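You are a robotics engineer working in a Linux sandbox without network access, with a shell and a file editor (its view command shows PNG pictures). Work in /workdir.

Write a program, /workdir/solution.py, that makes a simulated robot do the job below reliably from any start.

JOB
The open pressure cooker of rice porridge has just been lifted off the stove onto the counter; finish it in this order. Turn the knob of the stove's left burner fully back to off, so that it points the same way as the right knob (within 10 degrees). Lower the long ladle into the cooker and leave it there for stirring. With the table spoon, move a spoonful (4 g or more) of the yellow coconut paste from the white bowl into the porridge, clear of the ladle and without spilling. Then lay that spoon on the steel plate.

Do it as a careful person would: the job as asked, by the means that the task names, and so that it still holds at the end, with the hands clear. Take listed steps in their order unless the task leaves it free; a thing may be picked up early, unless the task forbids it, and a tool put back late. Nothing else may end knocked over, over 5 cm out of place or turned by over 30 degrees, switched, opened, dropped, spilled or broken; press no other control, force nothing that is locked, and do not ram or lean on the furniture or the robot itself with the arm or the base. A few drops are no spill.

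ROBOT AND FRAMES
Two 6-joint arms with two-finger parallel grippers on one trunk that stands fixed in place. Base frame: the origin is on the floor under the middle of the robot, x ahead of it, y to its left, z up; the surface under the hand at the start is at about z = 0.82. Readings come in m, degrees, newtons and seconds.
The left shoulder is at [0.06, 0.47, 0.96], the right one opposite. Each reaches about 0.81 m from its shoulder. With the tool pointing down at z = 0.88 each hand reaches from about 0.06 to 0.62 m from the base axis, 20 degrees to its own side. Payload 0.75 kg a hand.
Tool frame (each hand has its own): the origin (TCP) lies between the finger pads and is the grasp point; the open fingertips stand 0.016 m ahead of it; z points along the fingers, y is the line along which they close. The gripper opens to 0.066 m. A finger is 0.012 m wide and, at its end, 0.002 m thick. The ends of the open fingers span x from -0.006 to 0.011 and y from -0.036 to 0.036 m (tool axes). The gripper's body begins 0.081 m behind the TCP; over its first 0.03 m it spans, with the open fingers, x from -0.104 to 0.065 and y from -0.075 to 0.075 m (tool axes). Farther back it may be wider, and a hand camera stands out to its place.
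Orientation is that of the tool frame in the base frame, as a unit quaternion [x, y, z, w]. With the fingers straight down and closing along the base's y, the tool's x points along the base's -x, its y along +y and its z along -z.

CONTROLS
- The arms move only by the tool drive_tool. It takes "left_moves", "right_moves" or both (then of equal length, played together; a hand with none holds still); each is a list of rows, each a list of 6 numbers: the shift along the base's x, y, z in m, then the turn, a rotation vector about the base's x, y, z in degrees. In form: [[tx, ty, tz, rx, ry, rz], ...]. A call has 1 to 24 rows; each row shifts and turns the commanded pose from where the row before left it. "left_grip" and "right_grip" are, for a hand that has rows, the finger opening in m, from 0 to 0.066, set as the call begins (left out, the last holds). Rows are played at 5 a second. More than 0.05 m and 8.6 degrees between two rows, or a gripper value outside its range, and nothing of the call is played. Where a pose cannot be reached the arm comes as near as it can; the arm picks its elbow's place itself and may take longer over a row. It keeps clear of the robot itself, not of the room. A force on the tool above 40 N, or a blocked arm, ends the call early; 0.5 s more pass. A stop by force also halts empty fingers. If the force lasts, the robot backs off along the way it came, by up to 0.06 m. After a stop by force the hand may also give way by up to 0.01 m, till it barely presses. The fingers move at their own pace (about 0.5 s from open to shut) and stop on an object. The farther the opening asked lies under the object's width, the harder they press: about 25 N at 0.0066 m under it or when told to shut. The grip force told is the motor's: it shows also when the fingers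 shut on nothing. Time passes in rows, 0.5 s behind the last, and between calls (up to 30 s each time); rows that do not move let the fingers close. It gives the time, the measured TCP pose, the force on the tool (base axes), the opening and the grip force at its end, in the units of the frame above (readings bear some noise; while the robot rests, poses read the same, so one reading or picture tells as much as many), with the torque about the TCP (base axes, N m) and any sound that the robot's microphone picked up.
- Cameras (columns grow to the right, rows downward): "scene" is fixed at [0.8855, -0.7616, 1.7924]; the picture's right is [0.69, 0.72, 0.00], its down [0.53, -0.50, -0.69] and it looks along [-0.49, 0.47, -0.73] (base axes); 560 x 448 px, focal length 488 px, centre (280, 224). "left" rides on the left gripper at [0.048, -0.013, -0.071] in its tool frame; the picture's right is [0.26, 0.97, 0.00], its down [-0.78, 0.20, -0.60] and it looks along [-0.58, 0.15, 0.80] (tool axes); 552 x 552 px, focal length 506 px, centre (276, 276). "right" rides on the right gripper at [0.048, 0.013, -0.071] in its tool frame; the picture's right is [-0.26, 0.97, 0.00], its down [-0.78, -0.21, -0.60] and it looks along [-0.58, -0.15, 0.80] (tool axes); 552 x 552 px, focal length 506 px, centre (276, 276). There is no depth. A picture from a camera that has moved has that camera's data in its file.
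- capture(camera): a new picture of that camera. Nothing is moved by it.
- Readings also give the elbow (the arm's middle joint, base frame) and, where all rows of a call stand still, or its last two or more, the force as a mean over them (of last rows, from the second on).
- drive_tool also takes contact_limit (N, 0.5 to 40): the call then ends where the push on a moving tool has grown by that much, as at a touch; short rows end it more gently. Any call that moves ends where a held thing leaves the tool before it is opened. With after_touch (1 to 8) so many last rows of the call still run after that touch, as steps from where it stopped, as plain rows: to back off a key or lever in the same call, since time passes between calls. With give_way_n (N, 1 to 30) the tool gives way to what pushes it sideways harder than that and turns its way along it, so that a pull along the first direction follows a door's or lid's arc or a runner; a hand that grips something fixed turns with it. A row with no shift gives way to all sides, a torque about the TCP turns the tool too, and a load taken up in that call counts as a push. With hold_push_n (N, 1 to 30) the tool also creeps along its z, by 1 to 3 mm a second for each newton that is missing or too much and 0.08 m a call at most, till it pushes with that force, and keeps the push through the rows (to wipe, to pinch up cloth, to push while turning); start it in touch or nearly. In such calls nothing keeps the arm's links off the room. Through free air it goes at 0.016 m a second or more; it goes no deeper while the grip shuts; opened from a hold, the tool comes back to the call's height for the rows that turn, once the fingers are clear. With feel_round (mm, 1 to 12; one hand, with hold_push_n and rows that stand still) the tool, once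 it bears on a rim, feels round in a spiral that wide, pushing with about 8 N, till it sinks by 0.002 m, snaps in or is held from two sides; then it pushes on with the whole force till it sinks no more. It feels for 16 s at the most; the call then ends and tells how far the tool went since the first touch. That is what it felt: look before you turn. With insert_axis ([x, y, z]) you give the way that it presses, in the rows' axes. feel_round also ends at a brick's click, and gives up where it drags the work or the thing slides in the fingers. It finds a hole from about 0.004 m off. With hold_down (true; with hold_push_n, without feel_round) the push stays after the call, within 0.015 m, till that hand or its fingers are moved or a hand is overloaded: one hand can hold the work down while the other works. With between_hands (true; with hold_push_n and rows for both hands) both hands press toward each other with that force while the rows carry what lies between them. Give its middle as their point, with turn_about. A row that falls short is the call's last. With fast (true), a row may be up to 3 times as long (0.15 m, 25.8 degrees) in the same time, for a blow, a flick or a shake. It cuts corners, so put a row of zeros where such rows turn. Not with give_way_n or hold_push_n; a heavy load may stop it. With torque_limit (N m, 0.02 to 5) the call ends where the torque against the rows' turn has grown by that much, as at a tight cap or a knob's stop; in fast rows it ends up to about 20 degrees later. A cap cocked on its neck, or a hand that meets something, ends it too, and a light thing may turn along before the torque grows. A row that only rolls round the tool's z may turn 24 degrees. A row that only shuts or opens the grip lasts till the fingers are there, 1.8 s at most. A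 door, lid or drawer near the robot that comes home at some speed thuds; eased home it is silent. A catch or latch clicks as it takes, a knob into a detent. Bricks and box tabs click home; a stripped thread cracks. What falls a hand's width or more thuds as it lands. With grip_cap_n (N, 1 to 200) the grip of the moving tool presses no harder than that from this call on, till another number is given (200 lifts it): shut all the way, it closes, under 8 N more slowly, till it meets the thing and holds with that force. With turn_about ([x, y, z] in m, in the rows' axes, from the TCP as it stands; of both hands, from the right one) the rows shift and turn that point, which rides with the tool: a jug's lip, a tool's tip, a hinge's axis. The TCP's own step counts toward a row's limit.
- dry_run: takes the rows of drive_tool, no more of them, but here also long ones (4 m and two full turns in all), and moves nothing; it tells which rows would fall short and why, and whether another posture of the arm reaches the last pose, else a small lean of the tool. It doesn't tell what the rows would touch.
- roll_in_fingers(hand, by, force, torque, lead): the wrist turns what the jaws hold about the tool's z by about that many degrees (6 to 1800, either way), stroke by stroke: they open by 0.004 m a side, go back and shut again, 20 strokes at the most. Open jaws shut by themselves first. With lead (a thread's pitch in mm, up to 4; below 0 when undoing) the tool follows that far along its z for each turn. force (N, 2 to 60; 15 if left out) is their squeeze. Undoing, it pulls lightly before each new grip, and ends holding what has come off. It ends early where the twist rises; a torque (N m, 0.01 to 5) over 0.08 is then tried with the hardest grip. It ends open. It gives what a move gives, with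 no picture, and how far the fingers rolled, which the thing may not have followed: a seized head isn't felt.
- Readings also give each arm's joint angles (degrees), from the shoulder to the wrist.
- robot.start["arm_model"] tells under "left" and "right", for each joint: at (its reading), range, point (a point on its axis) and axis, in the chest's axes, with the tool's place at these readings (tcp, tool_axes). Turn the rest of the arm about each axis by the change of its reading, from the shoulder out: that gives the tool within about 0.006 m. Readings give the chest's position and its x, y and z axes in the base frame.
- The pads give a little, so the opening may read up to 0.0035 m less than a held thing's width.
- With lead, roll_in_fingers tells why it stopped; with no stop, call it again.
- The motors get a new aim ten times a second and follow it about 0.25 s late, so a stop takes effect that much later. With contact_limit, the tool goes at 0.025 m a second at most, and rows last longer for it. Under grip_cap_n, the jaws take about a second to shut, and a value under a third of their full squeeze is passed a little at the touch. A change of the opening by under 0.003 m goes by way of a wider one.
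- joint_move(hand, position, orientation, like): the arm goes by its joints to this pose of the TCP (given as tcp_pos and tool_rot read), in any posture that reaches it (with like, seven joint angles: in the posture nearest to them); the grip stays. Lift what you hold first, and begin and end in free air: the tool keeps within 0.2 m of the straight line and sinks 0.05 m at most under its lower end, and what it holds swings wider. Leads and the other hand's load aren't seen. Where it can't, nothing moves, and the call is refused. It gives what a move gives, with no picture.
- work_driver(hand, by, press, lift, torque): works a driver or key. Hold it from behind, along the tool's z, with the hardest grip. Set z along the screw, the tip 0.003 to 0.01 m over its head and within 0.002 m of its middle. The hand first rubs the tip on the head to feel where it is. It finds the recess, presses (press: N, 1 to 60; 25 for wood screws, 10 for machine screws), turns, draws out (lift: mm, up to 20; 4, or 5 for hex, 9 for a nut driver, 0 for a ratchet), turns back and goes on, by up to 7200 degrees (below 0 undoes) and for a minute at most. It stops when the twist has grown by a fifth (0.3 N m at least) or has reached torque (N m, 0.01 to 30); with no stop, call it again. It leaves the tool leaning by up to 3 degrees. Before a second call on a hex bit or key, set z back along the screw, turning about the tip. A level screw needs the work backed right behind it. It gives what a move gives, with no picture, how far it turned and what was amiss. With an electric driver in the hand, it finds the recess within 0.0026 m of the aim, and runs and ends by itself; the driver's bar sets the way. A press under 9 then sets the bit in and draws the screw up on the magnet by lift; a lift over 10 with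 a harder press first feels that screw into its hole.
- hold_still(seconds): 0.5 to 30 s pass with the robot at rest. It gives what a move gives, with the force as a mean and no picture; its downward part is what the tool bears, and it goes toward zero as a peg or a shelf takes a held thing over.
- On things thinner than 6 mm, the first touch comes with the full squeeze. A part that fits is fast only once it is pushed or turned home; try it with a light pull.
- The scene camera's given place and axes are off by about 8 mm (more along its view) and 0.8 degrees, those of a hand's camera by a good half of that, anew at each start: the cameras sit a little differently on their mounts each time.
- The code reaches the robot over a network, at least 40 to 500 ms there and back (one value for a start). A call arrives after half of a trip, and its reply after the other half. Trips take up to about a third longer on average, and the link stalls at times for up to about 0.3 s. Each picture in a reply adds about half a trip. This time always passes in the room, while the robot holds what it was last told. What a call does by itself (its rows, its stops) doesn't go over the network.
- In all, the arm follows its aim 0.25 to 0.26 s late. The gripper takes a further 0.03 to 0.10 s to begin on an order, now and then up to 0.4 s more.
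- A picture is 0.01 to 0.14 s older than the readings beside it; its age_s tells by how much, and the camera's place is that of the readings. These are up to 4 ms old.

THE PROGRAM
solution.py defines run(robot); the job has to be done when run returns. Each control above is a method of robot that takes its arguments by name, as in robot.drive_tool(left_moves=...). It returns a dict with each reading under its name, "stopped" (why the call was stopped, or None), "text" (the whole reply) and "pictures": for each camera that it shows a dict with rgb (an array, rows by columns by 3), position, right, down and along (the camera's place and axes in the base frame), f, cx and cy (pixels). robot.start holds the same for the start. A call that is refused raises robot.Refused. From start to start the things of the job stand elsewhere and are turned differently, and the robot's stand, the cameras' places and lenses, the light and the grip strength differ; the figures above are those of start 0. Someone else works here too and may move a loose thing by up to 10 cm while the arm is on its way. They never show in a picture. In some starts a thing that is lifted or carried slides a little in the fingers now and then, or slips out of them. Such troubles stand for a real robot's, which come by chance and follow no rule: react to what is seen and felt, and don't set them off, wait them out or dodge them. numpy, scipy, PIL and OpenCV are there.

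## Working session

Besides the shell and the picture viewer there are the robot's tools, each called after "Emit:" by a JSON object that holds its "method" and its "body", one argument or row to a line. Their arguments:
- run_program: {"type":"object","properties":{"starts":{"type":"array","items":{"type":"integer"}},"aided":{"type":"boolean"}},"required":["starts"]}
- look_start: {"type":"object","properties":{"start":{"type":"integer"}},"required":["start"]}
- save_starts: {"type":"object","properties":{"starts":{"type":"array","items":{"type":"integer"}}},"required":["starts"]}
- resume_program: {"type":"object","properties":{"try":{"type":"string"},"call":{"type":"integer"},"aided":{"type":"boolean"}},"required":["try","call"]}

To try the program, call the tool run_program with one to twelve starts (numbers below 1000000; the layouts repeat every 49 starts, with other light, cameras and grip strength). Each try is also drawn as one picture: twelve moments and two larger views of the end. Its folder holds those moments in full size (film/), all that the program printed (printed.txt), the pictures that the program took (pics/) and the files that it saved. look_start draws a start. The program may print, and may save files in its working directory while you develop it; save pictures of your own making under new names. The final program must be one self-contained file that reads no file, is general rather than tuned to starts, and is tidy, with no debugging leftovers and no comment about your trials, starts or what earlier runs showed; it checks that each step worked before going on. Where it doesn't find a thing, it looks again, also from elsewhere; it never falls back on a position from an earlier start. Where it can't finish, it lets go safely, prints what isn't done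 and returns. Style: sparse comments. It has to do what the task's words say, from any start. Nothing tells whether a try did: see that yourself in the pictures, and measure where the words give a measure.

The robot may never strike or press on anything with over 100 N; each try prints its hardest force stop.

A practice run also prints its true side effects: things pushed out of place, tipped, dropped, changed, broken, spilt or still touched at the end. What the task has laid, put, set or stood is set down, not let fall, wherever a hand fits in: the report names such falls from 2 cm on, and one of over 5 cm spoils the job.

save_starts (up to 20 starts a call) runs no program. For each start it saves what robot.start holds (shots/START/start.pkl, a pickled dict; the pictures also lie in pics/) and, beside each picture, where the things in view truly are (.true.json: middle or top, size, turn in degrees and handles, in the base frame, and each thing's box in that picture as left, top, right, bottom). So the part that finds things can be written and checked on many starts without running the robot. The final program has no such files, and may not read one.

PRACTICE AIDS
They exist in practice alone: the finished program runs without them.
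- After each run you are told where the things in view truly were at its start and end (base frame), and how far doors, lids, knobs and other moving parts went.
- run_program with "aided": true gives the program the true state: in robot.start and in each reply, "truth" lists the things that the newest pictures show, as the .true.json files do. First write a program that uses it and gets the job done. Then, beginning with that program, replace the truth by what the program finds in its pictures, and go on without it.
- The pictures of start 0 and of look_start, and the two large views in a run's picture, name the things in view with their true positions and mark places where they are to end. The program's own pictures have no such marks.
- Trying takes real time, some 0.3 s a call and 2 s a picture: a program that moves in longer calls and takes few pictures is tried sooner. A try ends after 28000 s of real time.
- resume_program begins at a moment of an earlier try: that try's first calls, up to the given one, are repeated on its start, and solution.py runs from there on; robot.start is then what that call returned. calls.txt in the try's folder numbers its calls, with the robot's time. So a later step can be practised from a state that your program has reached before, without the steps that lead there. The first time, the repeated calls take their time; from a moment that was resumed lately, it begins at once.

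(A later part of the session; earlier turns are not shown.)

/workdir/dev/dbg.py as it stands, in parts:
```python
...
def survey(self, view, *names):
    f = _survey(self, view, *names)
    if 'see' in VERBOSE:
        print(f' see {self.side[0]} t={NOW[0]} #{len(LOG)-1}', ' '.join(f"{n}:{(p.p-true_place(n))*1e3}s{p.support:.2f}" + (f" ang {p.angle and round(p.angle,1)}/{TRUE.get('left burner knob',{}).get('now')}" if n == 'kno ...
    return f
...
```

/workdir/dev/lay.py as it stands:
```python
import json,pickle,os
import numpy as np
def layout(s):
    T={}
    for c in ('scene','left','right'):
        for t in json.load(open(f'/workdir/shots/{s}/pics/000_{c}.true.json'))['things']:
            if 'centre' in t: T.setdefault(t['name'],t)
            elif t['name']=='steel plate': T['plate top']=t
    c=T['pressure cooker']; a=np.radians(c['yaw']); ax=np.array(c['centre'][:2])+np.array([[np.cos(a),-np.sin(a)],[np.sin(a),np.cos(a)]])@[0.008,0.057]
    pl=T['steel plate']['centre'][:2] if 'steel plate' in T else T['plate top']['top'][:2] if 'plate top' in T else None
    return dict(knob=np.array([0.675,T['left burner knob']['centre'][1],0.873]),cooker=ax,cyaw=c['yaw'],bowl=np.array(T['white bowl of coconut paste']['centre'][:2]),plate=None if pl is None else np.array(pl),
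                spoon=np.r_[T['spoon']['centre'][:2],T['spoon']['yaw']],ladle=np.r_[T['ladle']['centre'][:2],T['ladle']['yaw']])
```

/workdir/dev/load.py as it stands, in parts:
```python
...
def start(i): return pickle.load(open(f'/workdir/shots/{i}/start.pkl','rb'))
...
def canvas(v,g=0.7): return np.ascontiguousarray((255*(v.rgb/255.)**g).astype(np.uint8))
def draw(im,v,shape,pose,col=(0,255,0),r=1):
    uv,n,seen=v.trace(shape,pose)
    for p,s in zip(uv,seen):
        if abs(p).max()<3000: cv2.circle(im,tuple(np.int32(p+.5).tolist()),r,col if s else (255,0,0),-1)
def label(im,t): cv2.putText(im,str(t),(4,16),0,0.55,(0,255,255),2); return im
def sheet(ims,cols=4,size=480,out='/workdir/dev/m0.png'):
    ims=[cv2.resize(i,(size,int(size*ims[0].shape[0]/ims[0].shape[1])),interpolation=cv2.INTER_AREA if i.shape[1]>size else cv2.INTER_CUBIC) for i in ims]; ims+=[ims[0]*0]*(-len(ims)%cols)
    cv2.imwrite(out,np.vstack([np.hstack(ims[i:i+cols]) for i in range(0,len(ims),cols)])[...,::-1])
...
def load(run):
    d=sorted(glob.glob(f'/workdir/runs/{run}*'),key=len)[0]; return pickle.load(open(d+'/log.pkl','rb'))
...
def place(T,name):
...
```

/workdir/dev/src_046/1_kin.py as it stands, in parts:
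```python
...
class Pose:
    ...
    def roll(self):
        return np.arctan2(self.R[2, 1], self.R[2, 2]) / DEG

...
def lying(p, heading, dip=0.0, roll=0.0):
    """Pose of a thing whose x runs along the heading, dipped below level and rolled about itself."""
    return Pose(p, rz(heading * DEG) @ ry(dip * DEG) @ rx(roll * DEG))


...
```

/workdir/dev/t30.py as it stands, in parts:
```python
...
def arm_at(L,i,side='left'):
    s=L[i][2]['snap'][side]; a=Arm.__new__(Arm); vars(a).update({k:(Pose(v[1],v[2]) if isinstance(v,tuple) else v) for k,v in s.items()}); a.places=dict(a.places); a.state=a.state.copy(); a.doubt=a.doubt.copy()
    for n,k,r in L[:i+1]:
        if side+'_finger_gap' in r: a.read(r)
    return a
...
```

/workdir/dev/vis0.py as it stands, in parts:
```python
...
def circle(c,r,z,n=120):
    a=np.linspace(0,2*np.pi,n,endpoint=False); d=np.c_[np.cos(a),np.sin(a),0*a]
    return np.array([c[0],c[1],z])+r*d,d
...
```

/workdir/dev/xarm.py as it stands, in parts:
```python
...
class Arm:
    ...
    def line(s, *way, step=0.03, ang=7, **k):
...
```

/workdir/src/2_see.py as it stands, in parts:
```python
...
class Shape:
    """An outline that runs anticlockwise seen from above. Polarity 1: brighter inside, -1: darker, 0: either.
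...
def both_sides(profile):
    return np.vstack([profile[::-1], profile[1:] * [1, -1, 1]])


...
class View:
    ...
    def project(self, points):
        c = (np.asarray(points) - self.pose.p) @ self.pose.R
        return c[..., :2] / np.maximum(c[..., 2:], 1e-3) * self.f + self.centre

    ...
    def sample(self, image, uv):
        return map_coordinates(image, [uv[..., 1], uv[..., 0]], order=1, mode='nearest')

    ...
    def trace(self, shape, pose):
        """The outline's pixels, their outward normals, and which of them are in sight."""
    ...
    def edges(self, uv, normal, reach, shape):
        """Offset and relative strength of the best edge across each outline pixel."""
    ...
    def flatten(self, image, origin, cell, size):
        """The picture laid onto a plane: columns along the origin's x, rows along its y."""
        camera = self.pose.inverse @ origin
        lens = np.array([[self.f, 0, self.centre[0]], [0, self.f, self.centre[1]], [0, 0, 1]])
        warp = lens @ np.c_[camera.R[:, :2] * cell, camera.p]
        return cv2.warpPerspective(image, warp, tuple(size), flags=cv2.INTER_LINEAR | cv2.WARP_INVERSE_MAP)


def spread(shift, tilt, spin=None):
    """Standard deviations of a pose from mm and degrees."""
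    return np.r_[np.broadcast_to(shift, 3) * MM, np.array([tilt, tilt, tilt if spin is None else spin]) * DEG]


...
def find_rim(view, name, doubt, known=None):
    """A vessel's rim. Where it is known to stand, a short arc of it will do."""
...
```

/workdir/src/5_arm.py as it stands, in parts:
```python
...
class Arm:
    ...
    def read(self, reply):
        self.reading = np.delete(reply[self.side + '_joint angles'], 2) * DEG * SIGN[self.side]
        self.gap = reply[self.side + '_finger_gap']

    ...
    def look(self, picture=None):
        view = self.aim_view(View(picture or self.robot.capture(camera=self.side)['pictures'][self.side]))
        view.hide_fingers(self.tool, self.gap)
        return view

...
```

View /workdir/dev/m0.png

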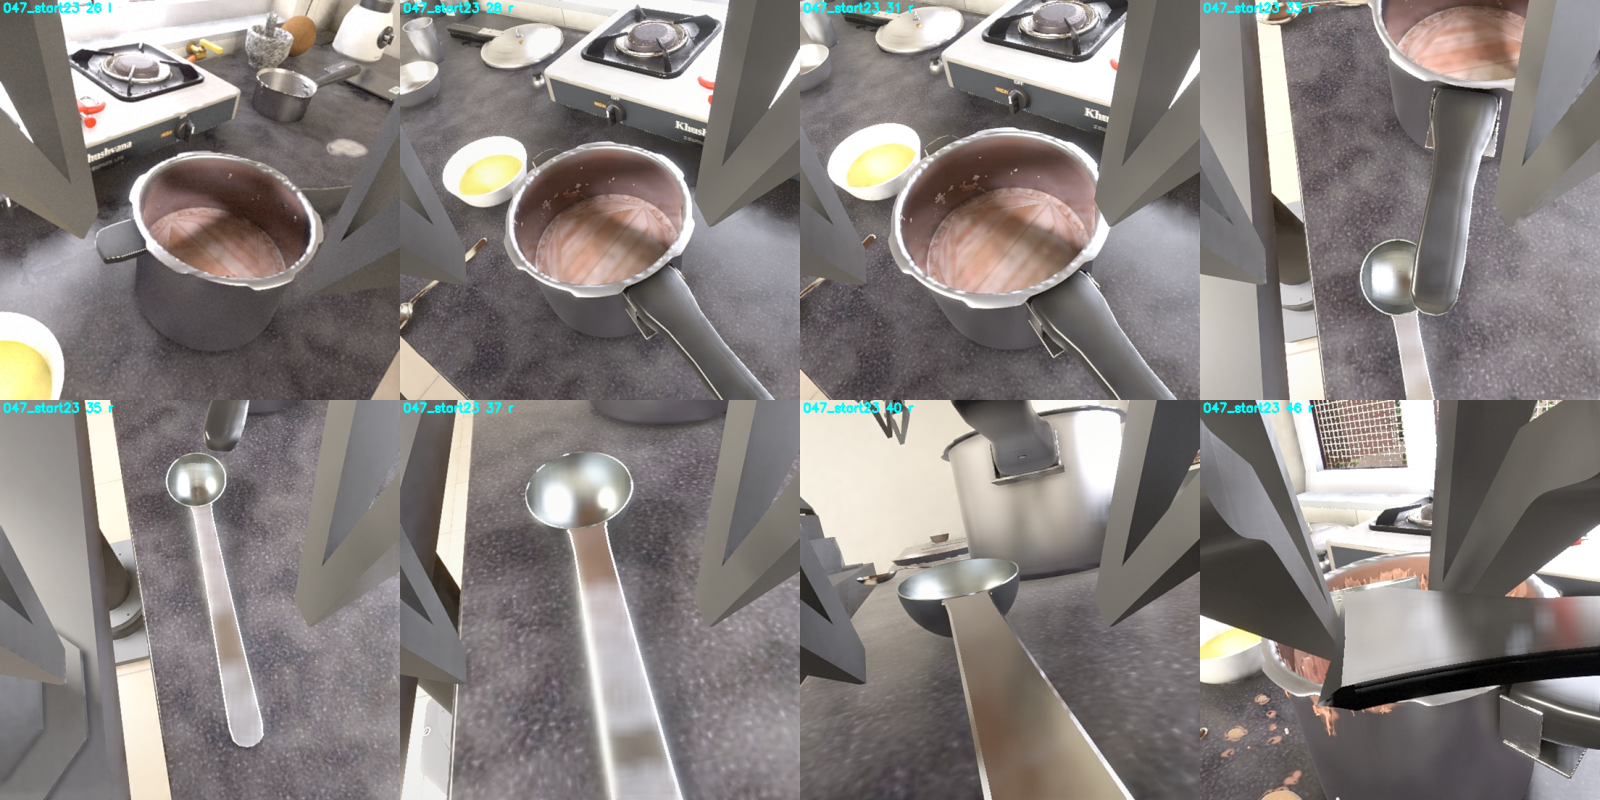

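View /workdir/runs/047_start23/film.png

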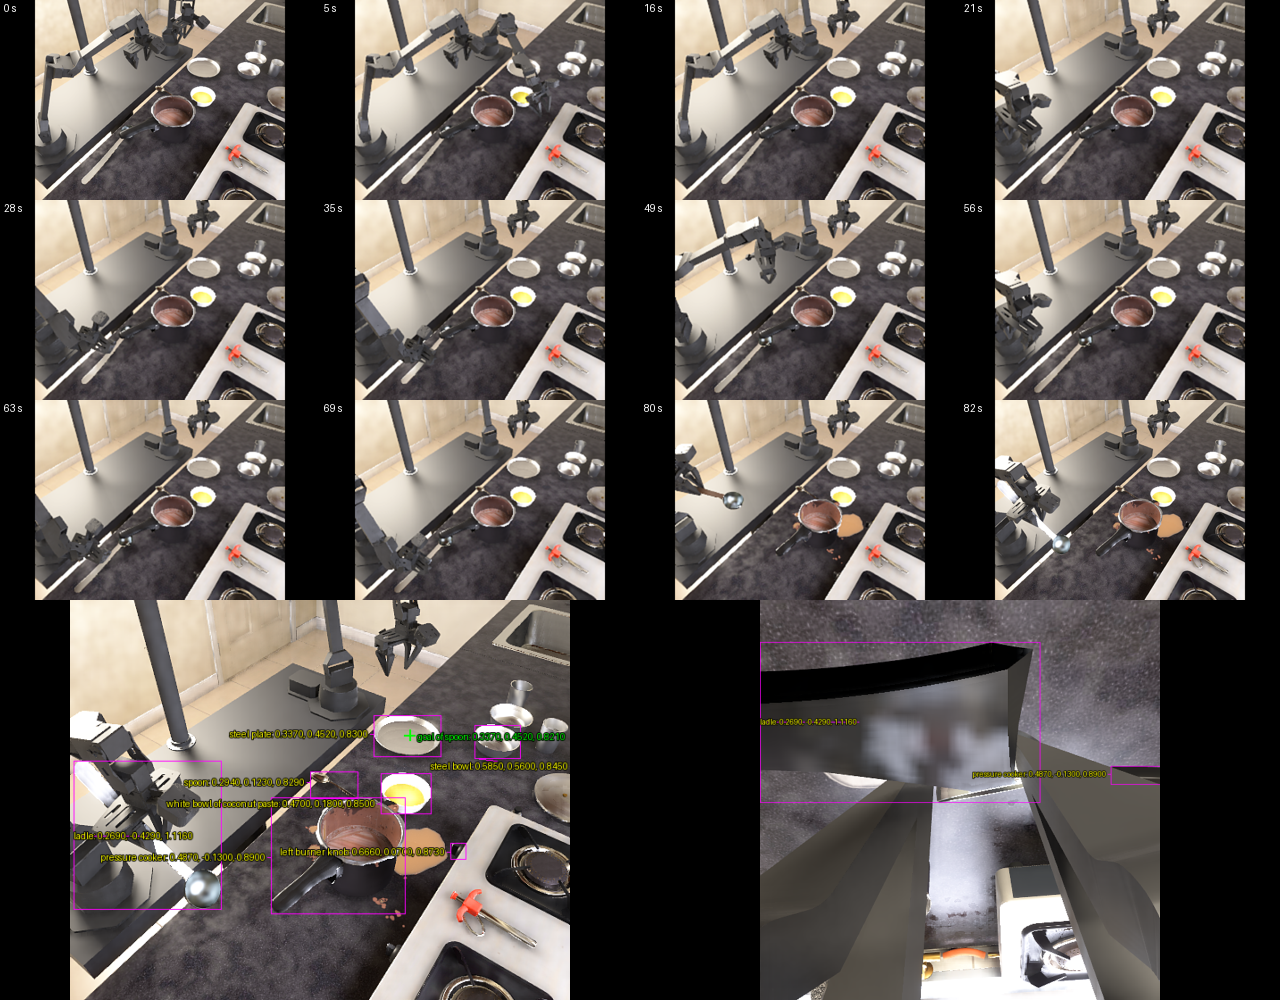

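```bash
cd /workdir/dev; cat > t48.py <<'E'
exec(open('/workdir/dev/load.py').read())
import os
ims=[]
for s in sorted(map(int,os.listdir('../shots'))):
    S=start(s); T={t['name']:t for f in glob.glob(f'../shots/{s}/pics/*.true.json') for t in (lambda j: j if isinstance(j,list) else j.get('things',j))(json.load(open(f))) if 'centre' in t}
    c=T['pressure cooker']; l=T['ladle']; a=place(T,'cooker')
    if s==0: print(c)
    print(s,c['yaw'],(np.array(l['centre'])-a)[:2].round(2)*100,l['yaw'],end=' | ')
for run,i in (('047_start23',33),('047_start23',31),('047_start21',13),('047_start1',16)):
    exec(open('/workdir/dev/t30.py').read().split("if __name__")[0].split('\n',1)[1])
    L=load(run)
    while L[i][0]!='capture': i+=1
    side=list(L[i][2]['pictures'])[0]; arm=arm_at(L,i,side); v=arm.look(L[i][2]['pictures'][side]); p=arm.survey(v,'cooker').get('cooker'); p=p.p if p else arm.places['cooker']
    o=Pose(p+[.15,.15,0],rz(np.pi)); im=v.flatten(canvas(v,.55),Pose(p+[.15,.15,0],np.array([[0,-1.,0],[-1,0,0],[0,0,-1]])),.001,(450,330))
    for k in range(0,450,50): cv2.line(im,(k,0),(k,330),(0,90,0),1)
    for k in range(0,330,50): cv2.line(im,(0,k),(450,k),(0,90,0),1)
    cv2.circle(im,(150,150),90,(0,255,0),1); ims.append(label(im,f'{run} {i}'))
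sheet(ims,2,675)
E
python3 t48.py
```

```text
{'name': 'pressure cooker', 'centre': [0.506, -0.277, 0.89], 'size': [0.215, 0.367, 0.14], 'yaw': 6.0, 'tilt': 0, 'foot_top_z': [0.82, 0.96]}
0 6.0 [-19. -36.] -87.0 | 1 5.0 [-18.   2.] 88.0 | 2 0.0 [-14. -28.] -89.0 | 3 0.0 [-14. -28.] -89.0 | 4 7.0 [-21. -25.] -89.0 | 5 0.0 [-14. -28.] -89.0 | 6 0.0 [-14. -28.] -89.0 | 7 0.0 [-14. -28.] -89.0 | 8 0.0 [-14. -28.] -89.0 | 9 0.0 [-14. -28.] -89.0 | 10 0.0 [-14. -28.] -89.0 | 11 0.0 [-14. -28.] -89.0 | 12 0.0 [-19. -33.] -86.0 | 13 5.0 [-20. -24.] -89.0 | 14 0.0 [-14. -28.] -89.0 | 15 0.0 [-14. -28.] -89.0 | 16 0.0 [-14. -28.] -89.0 | 17 0.0 [-14. -28.] -89.0 | 18 0.0 [-14. -28.] -89.0 | 19 0.0 [-14. -28.] -89.0 | 20 5.0 [-20. -24.] -89.0 | 21 0.0 [-14. -28.] -89.0 | 22 0.0 [-14. -28.] -89.0 | 23 0.0 [-14. -28.] -89.0 | 24 -7.0 [-22. -27.] -90.0 | 25 0.0 [-14. -28.] -89.0 | 26 0.0 [-14. -28.] -89.0 | 27 0.0 [-14. -28.] -89.0 | 28 0.0 [-14. -28.] -89.0 | 29 0.0 [-19. -27.] -89.0 | 30 0.0 [-14. -28.] -89.0 | 31 12.0 [-21.   8.] 98.0 | 32 0.0 [-14. -28.] -89.0 | 33 0.0 [-14. -28.] -89.0 | 34 0.0 [-17. -30.] -91.0 | 35 0.0 [-18.  -5.] 87.0 | 36 0.0 [-18. -14.] 91.0 | 37 0.0 [-14. -28.] -89.0 | 38 0.0 [-14. -28.] -89.0 | 39 -5.0 [-21. -21.] -89.0 | 
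```

View /workdir/dev/m0.png

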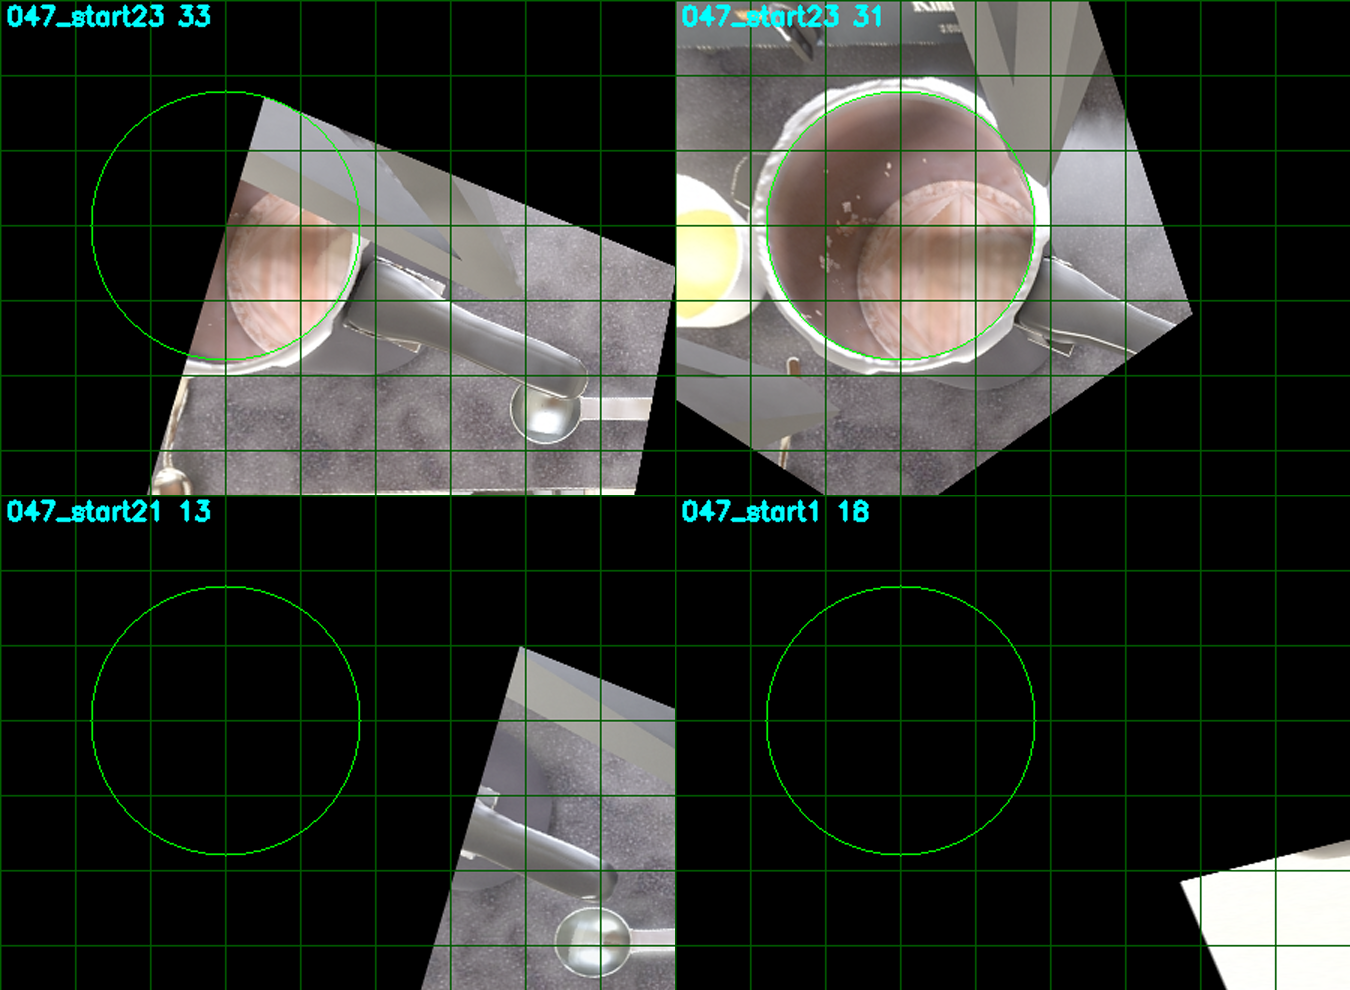

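```bash
cd /workdir/dev; cp -r ../src src_047; cat > t49.py <<'E'
exec(open('/workdir/dev/load.py').read())
import os
GRIPS = Shape([both_sides(np.array([(266, 0, -5), (262, 12, -5), (250, 16, -5), (185, 16, -3), (105, 23, 0)]) * MM)[:, :]], 0.004)
GRIPS = Shape([both_sides(np.array([(266, 0, -5), (262, 12, -5), (250, 16, -5), (185, 16, -3), (105, 23, 0)]) * MM)[::-1],
               both_sides(np.array([(-140, 0, -8), (-136, 15, -8), (-105, 20, -8)]) * MM)], 0.004)
def handle_heading(view, axis):
    def score(heading):
        uv, normal, seen = view.trace(GRIPS, lying(axis, heading))
        return (np.tanh(view.edges(uv, normal, 2, GRIPS)[1] / 0.25) * seen).sum() / max(seen.sum(), 0.6 * len(seen))
    s=np.array([score(h) for h in range(-180,180,2)]); k=s.argmax(); o=np.roll(s,-k)[8:-8].max()
    return k*2-180,s[k],o
ims=[];E=[]
for s in sorted(map(int,os.listdir('../shots'))):
    S=start(s); T={t['name']:t for f in glob.glob(f'../shots/{s}/pics/*.true.json') for t in (lambda j: j if isinstance(j,list) else j.get('things',j))(json.load(open(f))) if 'centre' in t}
    v=View(S['pictures']['scene']); p=find_rim(v,'cooker',spread([30,30,12],2)); h,a,b=handle_heading(v,p.p)
    E.append((h-T['pressure cooker']['yaw'],a,b))
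    if s in(0,1,6,16,19,31):
        im=canvas(v); draw(im,v,GRIPS,lying(p.p,h),r=0); c=v.project(p.p).astype(int); ims.append(label(cv2.getRectSubPix(im,(240,240),tuple(map(float,c))),s))
E=np.array(E); print(E[:,0].astype(int)); print((E[:,1:]*100).astype(int).T); sheet(ims,3,480)
E
time python3 t49.py
```

```text
[-112 -113 -116 -116 -113 -110 -112 -114 -112 -120 -114 -112 -114 -113 -114 -112 -114 -110 -110 -114 -113 -110 -150 -112 -113 -114 -114 -114 -114 -114 -110 -112 -114 -116 -116 -114 -120
 -114 -116 -113]
[[72 50 61 61 69 68 74 58 73 64 65 62 70 54 62 52 67 64 62 53 53 57 60 60 67 66 66 67 66 53 57 68 62 68 63 56 70 55 68 71]
 [47 50 35 39 47 50 46 38 51 44 44 51 41 43 45 52 45 55 54 48 34 49 60 49 39 46 44 38 42 39 49 46 38 40 50 50 44 38 51 51]]
real	0m6.531s
user	0m6.560s
sys	0m0.189s
```

View /workdir/dev/m0.png

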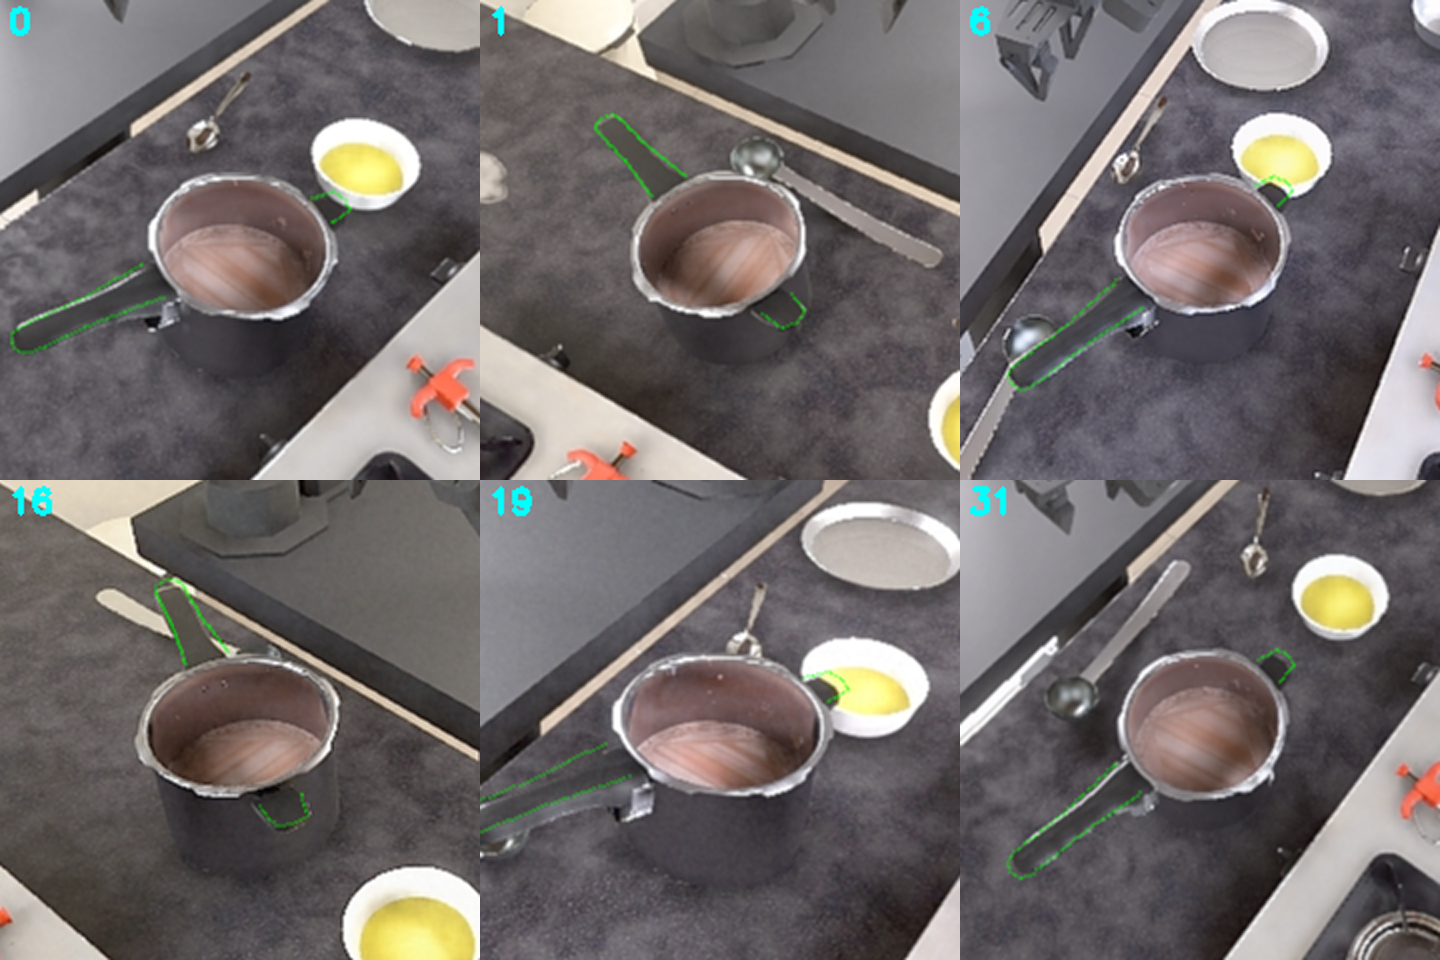

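```bash
cd /workdir/dev; cat > t49.py <<'E'
exec(open('/workdir/dev/load.py').read())
import os
D=[]
for s in sorted(map(int,os.listdir('../shots'))):
    S=start(s); T={t['name']:t for f in glob.glob(f'../shots/{s}/pics/*.true.json') for t in (lambda j: j if isinstance(j,list) else j.get('things',j))(json.load(open(f))) if 'centre' in t}
    v=View(S['pictures']['scene']); p=find_rim(v,'cooker',spread([30,30,12],2)); D.append((v,p,T['pressure cooker']['yaw']))
for z,dark,reach in itertools.product((-4,-10),(0,.15,.3),(1.5,2.5)):
  GRIPS = Shape([both_sides(np.array([(266, 0, z), (262, 12, z), (250, 16, z), (185, 16, z), (105, 23, z)]) * MM)[::-1],
               both_sides(np.array([(-140, 0, z), (-136, 15, z), (-105, 20, z)]) * MM)], 0.004)
  E=[]
  for view,p,yaw in D:
    def score(heading):
        uv, normal, seen = view.trace(GRIPS, lying(p.p, heading))
        inner=view.sample(view.grey,view.project(lying(p.p,heading)@(GRIPS.points*[1,.3,1])))
        return (np.tanh(view.edges(uv, normal, reach, GRIPS)[1] / 0.25) * seen).mean()-dark*np.log(inner+30).mean()
    s=np.array([score(h) for h in range(-180,180,2)]); k=s.argmax(); E.append((k*2-180-yaw,s[k]-np.roll(s,-k)[8:-8].max()))
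  E=np.array(E); print(z,dark,reach,'med',np.median(E[:,0]),'range',np.sort(E[:,0])[[0,1,-2,-1]],'margin',(np.sort(E[:,1])[[0,1,2,20]]*100))
E
time python3 t49.py
```

```text
-4 0 1.5 med -114.0 range [-148. -120. -108.   96.] margin [ 0.6  1.9  2.  17.4]
-4 0 2.5 med -114.0 range [-148. -120.   94.  129.] margin [ 0.9  1.5  3.1 19.7]
-4 0.15 1.5 med -113.5 range [-148. -116. -108.   96.] margin [ 1.1  2.   6.3 19.4]
-4 0.15 2.5 med -113.5 range [-148. -116. -108.   94.] margin [ 0.7  3.5  4.5 21.3]
-4 0.3 1.5 med -113.5 range [-148. -116. -110. -108.] margin [ 0.1  3.1  9.9 21.8]
-4 0.3 2.5 med -113.5 range [-148. -116. -108.   96.] margin [ 0.1  3.6  7.1 21. ]
-10 0 1.5 med -114.0 range [-148. -116. -112. -110.] margin [ 0.7  3.8  4.5 20. ]
-10 0 2.5 med -114.0 range [-116. -116. -112. -112.] margin [ 0.4  0.9  4.2 19.7]
-10 0.15 1.5 med -114.0 range [-148. -116. -112. -110.] margin [ 2.2  5.1  6.1 23.5]
-10 0.15 2.5 med -113.5 range [-148. -116. -112. -110.] margin [ 1.5  4.8  6.5 22.3]
-10 0.3 1.5 med -114.0 range [-148. -116. -110. -110.] margin [ 3.7  6.4  7.7 24.2]
-10 0.3 2.5 med -113.0 range [-148. -116. -112. -110.] margin [ 3.3  8.8  8.8 23.7]
real	0m47.187s
user	0m47.115s
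sys	0m0.200s
```

```bash
cd /workdir/dev; cat > t50.py <<'E'
exec(open('/workdir/dev/load.py').read())
for d in sorted(glob.glob('/workdir/runs/0*_start*')):
  run=d.split('/')[-1]
  if int(run[:3])<int(sys.argv[1]): continue
  try: L=pickle.load(open(d+'/log.pkl','rb'))
  except Exception: continue
  out=[]
  for side in SIGN:
    pre=None
    for i,(n,k,r) in enumerate(L):
        g=k.get(side+'_grip')
        if g is None: continue
        if g==0 and pre and .02<pre<.05:
            nxt=[r2[side+'_finger_gap'] for n2,k2,r2 in L[i:i+4] if side+'_finger_gap' in r2]
            out.append(f"{side[0]} {(pre-.018)*1e3:.1f}:{(nxt[0]-pre+.018)*1e3:+.1f}/{(nxt[-1]-pre+.018)*1e3:+.1f} F{r[side+'_gripper_force']:.0f}")
        pre=g
  if out: print(run[1:3]+'.'+run[9:],*out,end=' | ')
E
python3 t50.py 37
```

```text
37.12 l 8.9:-0.1/-0.1 F20 | 37.15 l 8.9:-0.2/-0.2 F22 | 38.12 l 8.1:-0.3/-0.3 F20 | 38.6 l 8.1:-0.4/-0.4 F33 | 39.0 l 8.4:-0.2/-0.2 F25 r 23.6:-0.3/-0.3 F25 | 39.1 r 23.7:+0.4/+0.4 F33 | 39.13 l 7.0:-2.0/-2.0 F23 l 8.1:-0.4/+57.7 F23 l 8.1:-0.6/-0.6 F23 r 24.5:+0.0/+0.0 F23 | 39.2 l 8.1:-0.5/-0.7 F33 r 23.6:-0.0/-0.0 F33 | 39.3 l 8.1:-0.5/+57.8 F33 l 8.0:-0.9/-0.9 F33 r 23.6:+0.3/+0.3 F33 | 39.4 l 8.1:-0.4/-0.4 F33 r 23.7:+0.3/+0.3 F34 | 39.8 l 6.2:-3.2/-3.2 F30 l 8.1:-0.5/-0.8 F30 r 23.6:+0.5/-23.6 F30 r 23.6:+0.5/+0.5 F30 | 47.1 l 8.4:-0.9/-0.9 F33 r 23.7:+0.4/+0.4 F33 | 47.19 l 8.1:-0.3/-0.3 F27 r 23.6:-0.7/-0.7 F27 | 47.21 l 8.1:-0.6/-0.6 F33 r 23.6:+0.3/+0.3 F33 | 47.22 l 8.1:-0.5/-0.7 F33 r 23.7:+0.4/+0.5 F33 | 47.23 r 23.7:+0.4/+42.2 F30 r 23.7:+0.4/+0.4 F30 | 47.24 l 8.1:-2.9/-6.9 F33 r 23.7:+0.4/+0.4 F33 | 47.25 l 8.1:+0.1/+0.1 F26 r 23.6:+0.5/+42.4 F26 r 23.6:-0.5/-0.5 F26 | 47.26 l 8.1:-0.1/-0.1 F33 r 23.6:+0.3/+0.3 F33 | 47.27 l 8.1:-0.8/-0.8 F33 r 23.6:-0.6/-0.6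 F33 | 47.28 l 8.1:-1.3/-1.3 F33 r 23.6:+0.3/+0.3 F33 | 
```

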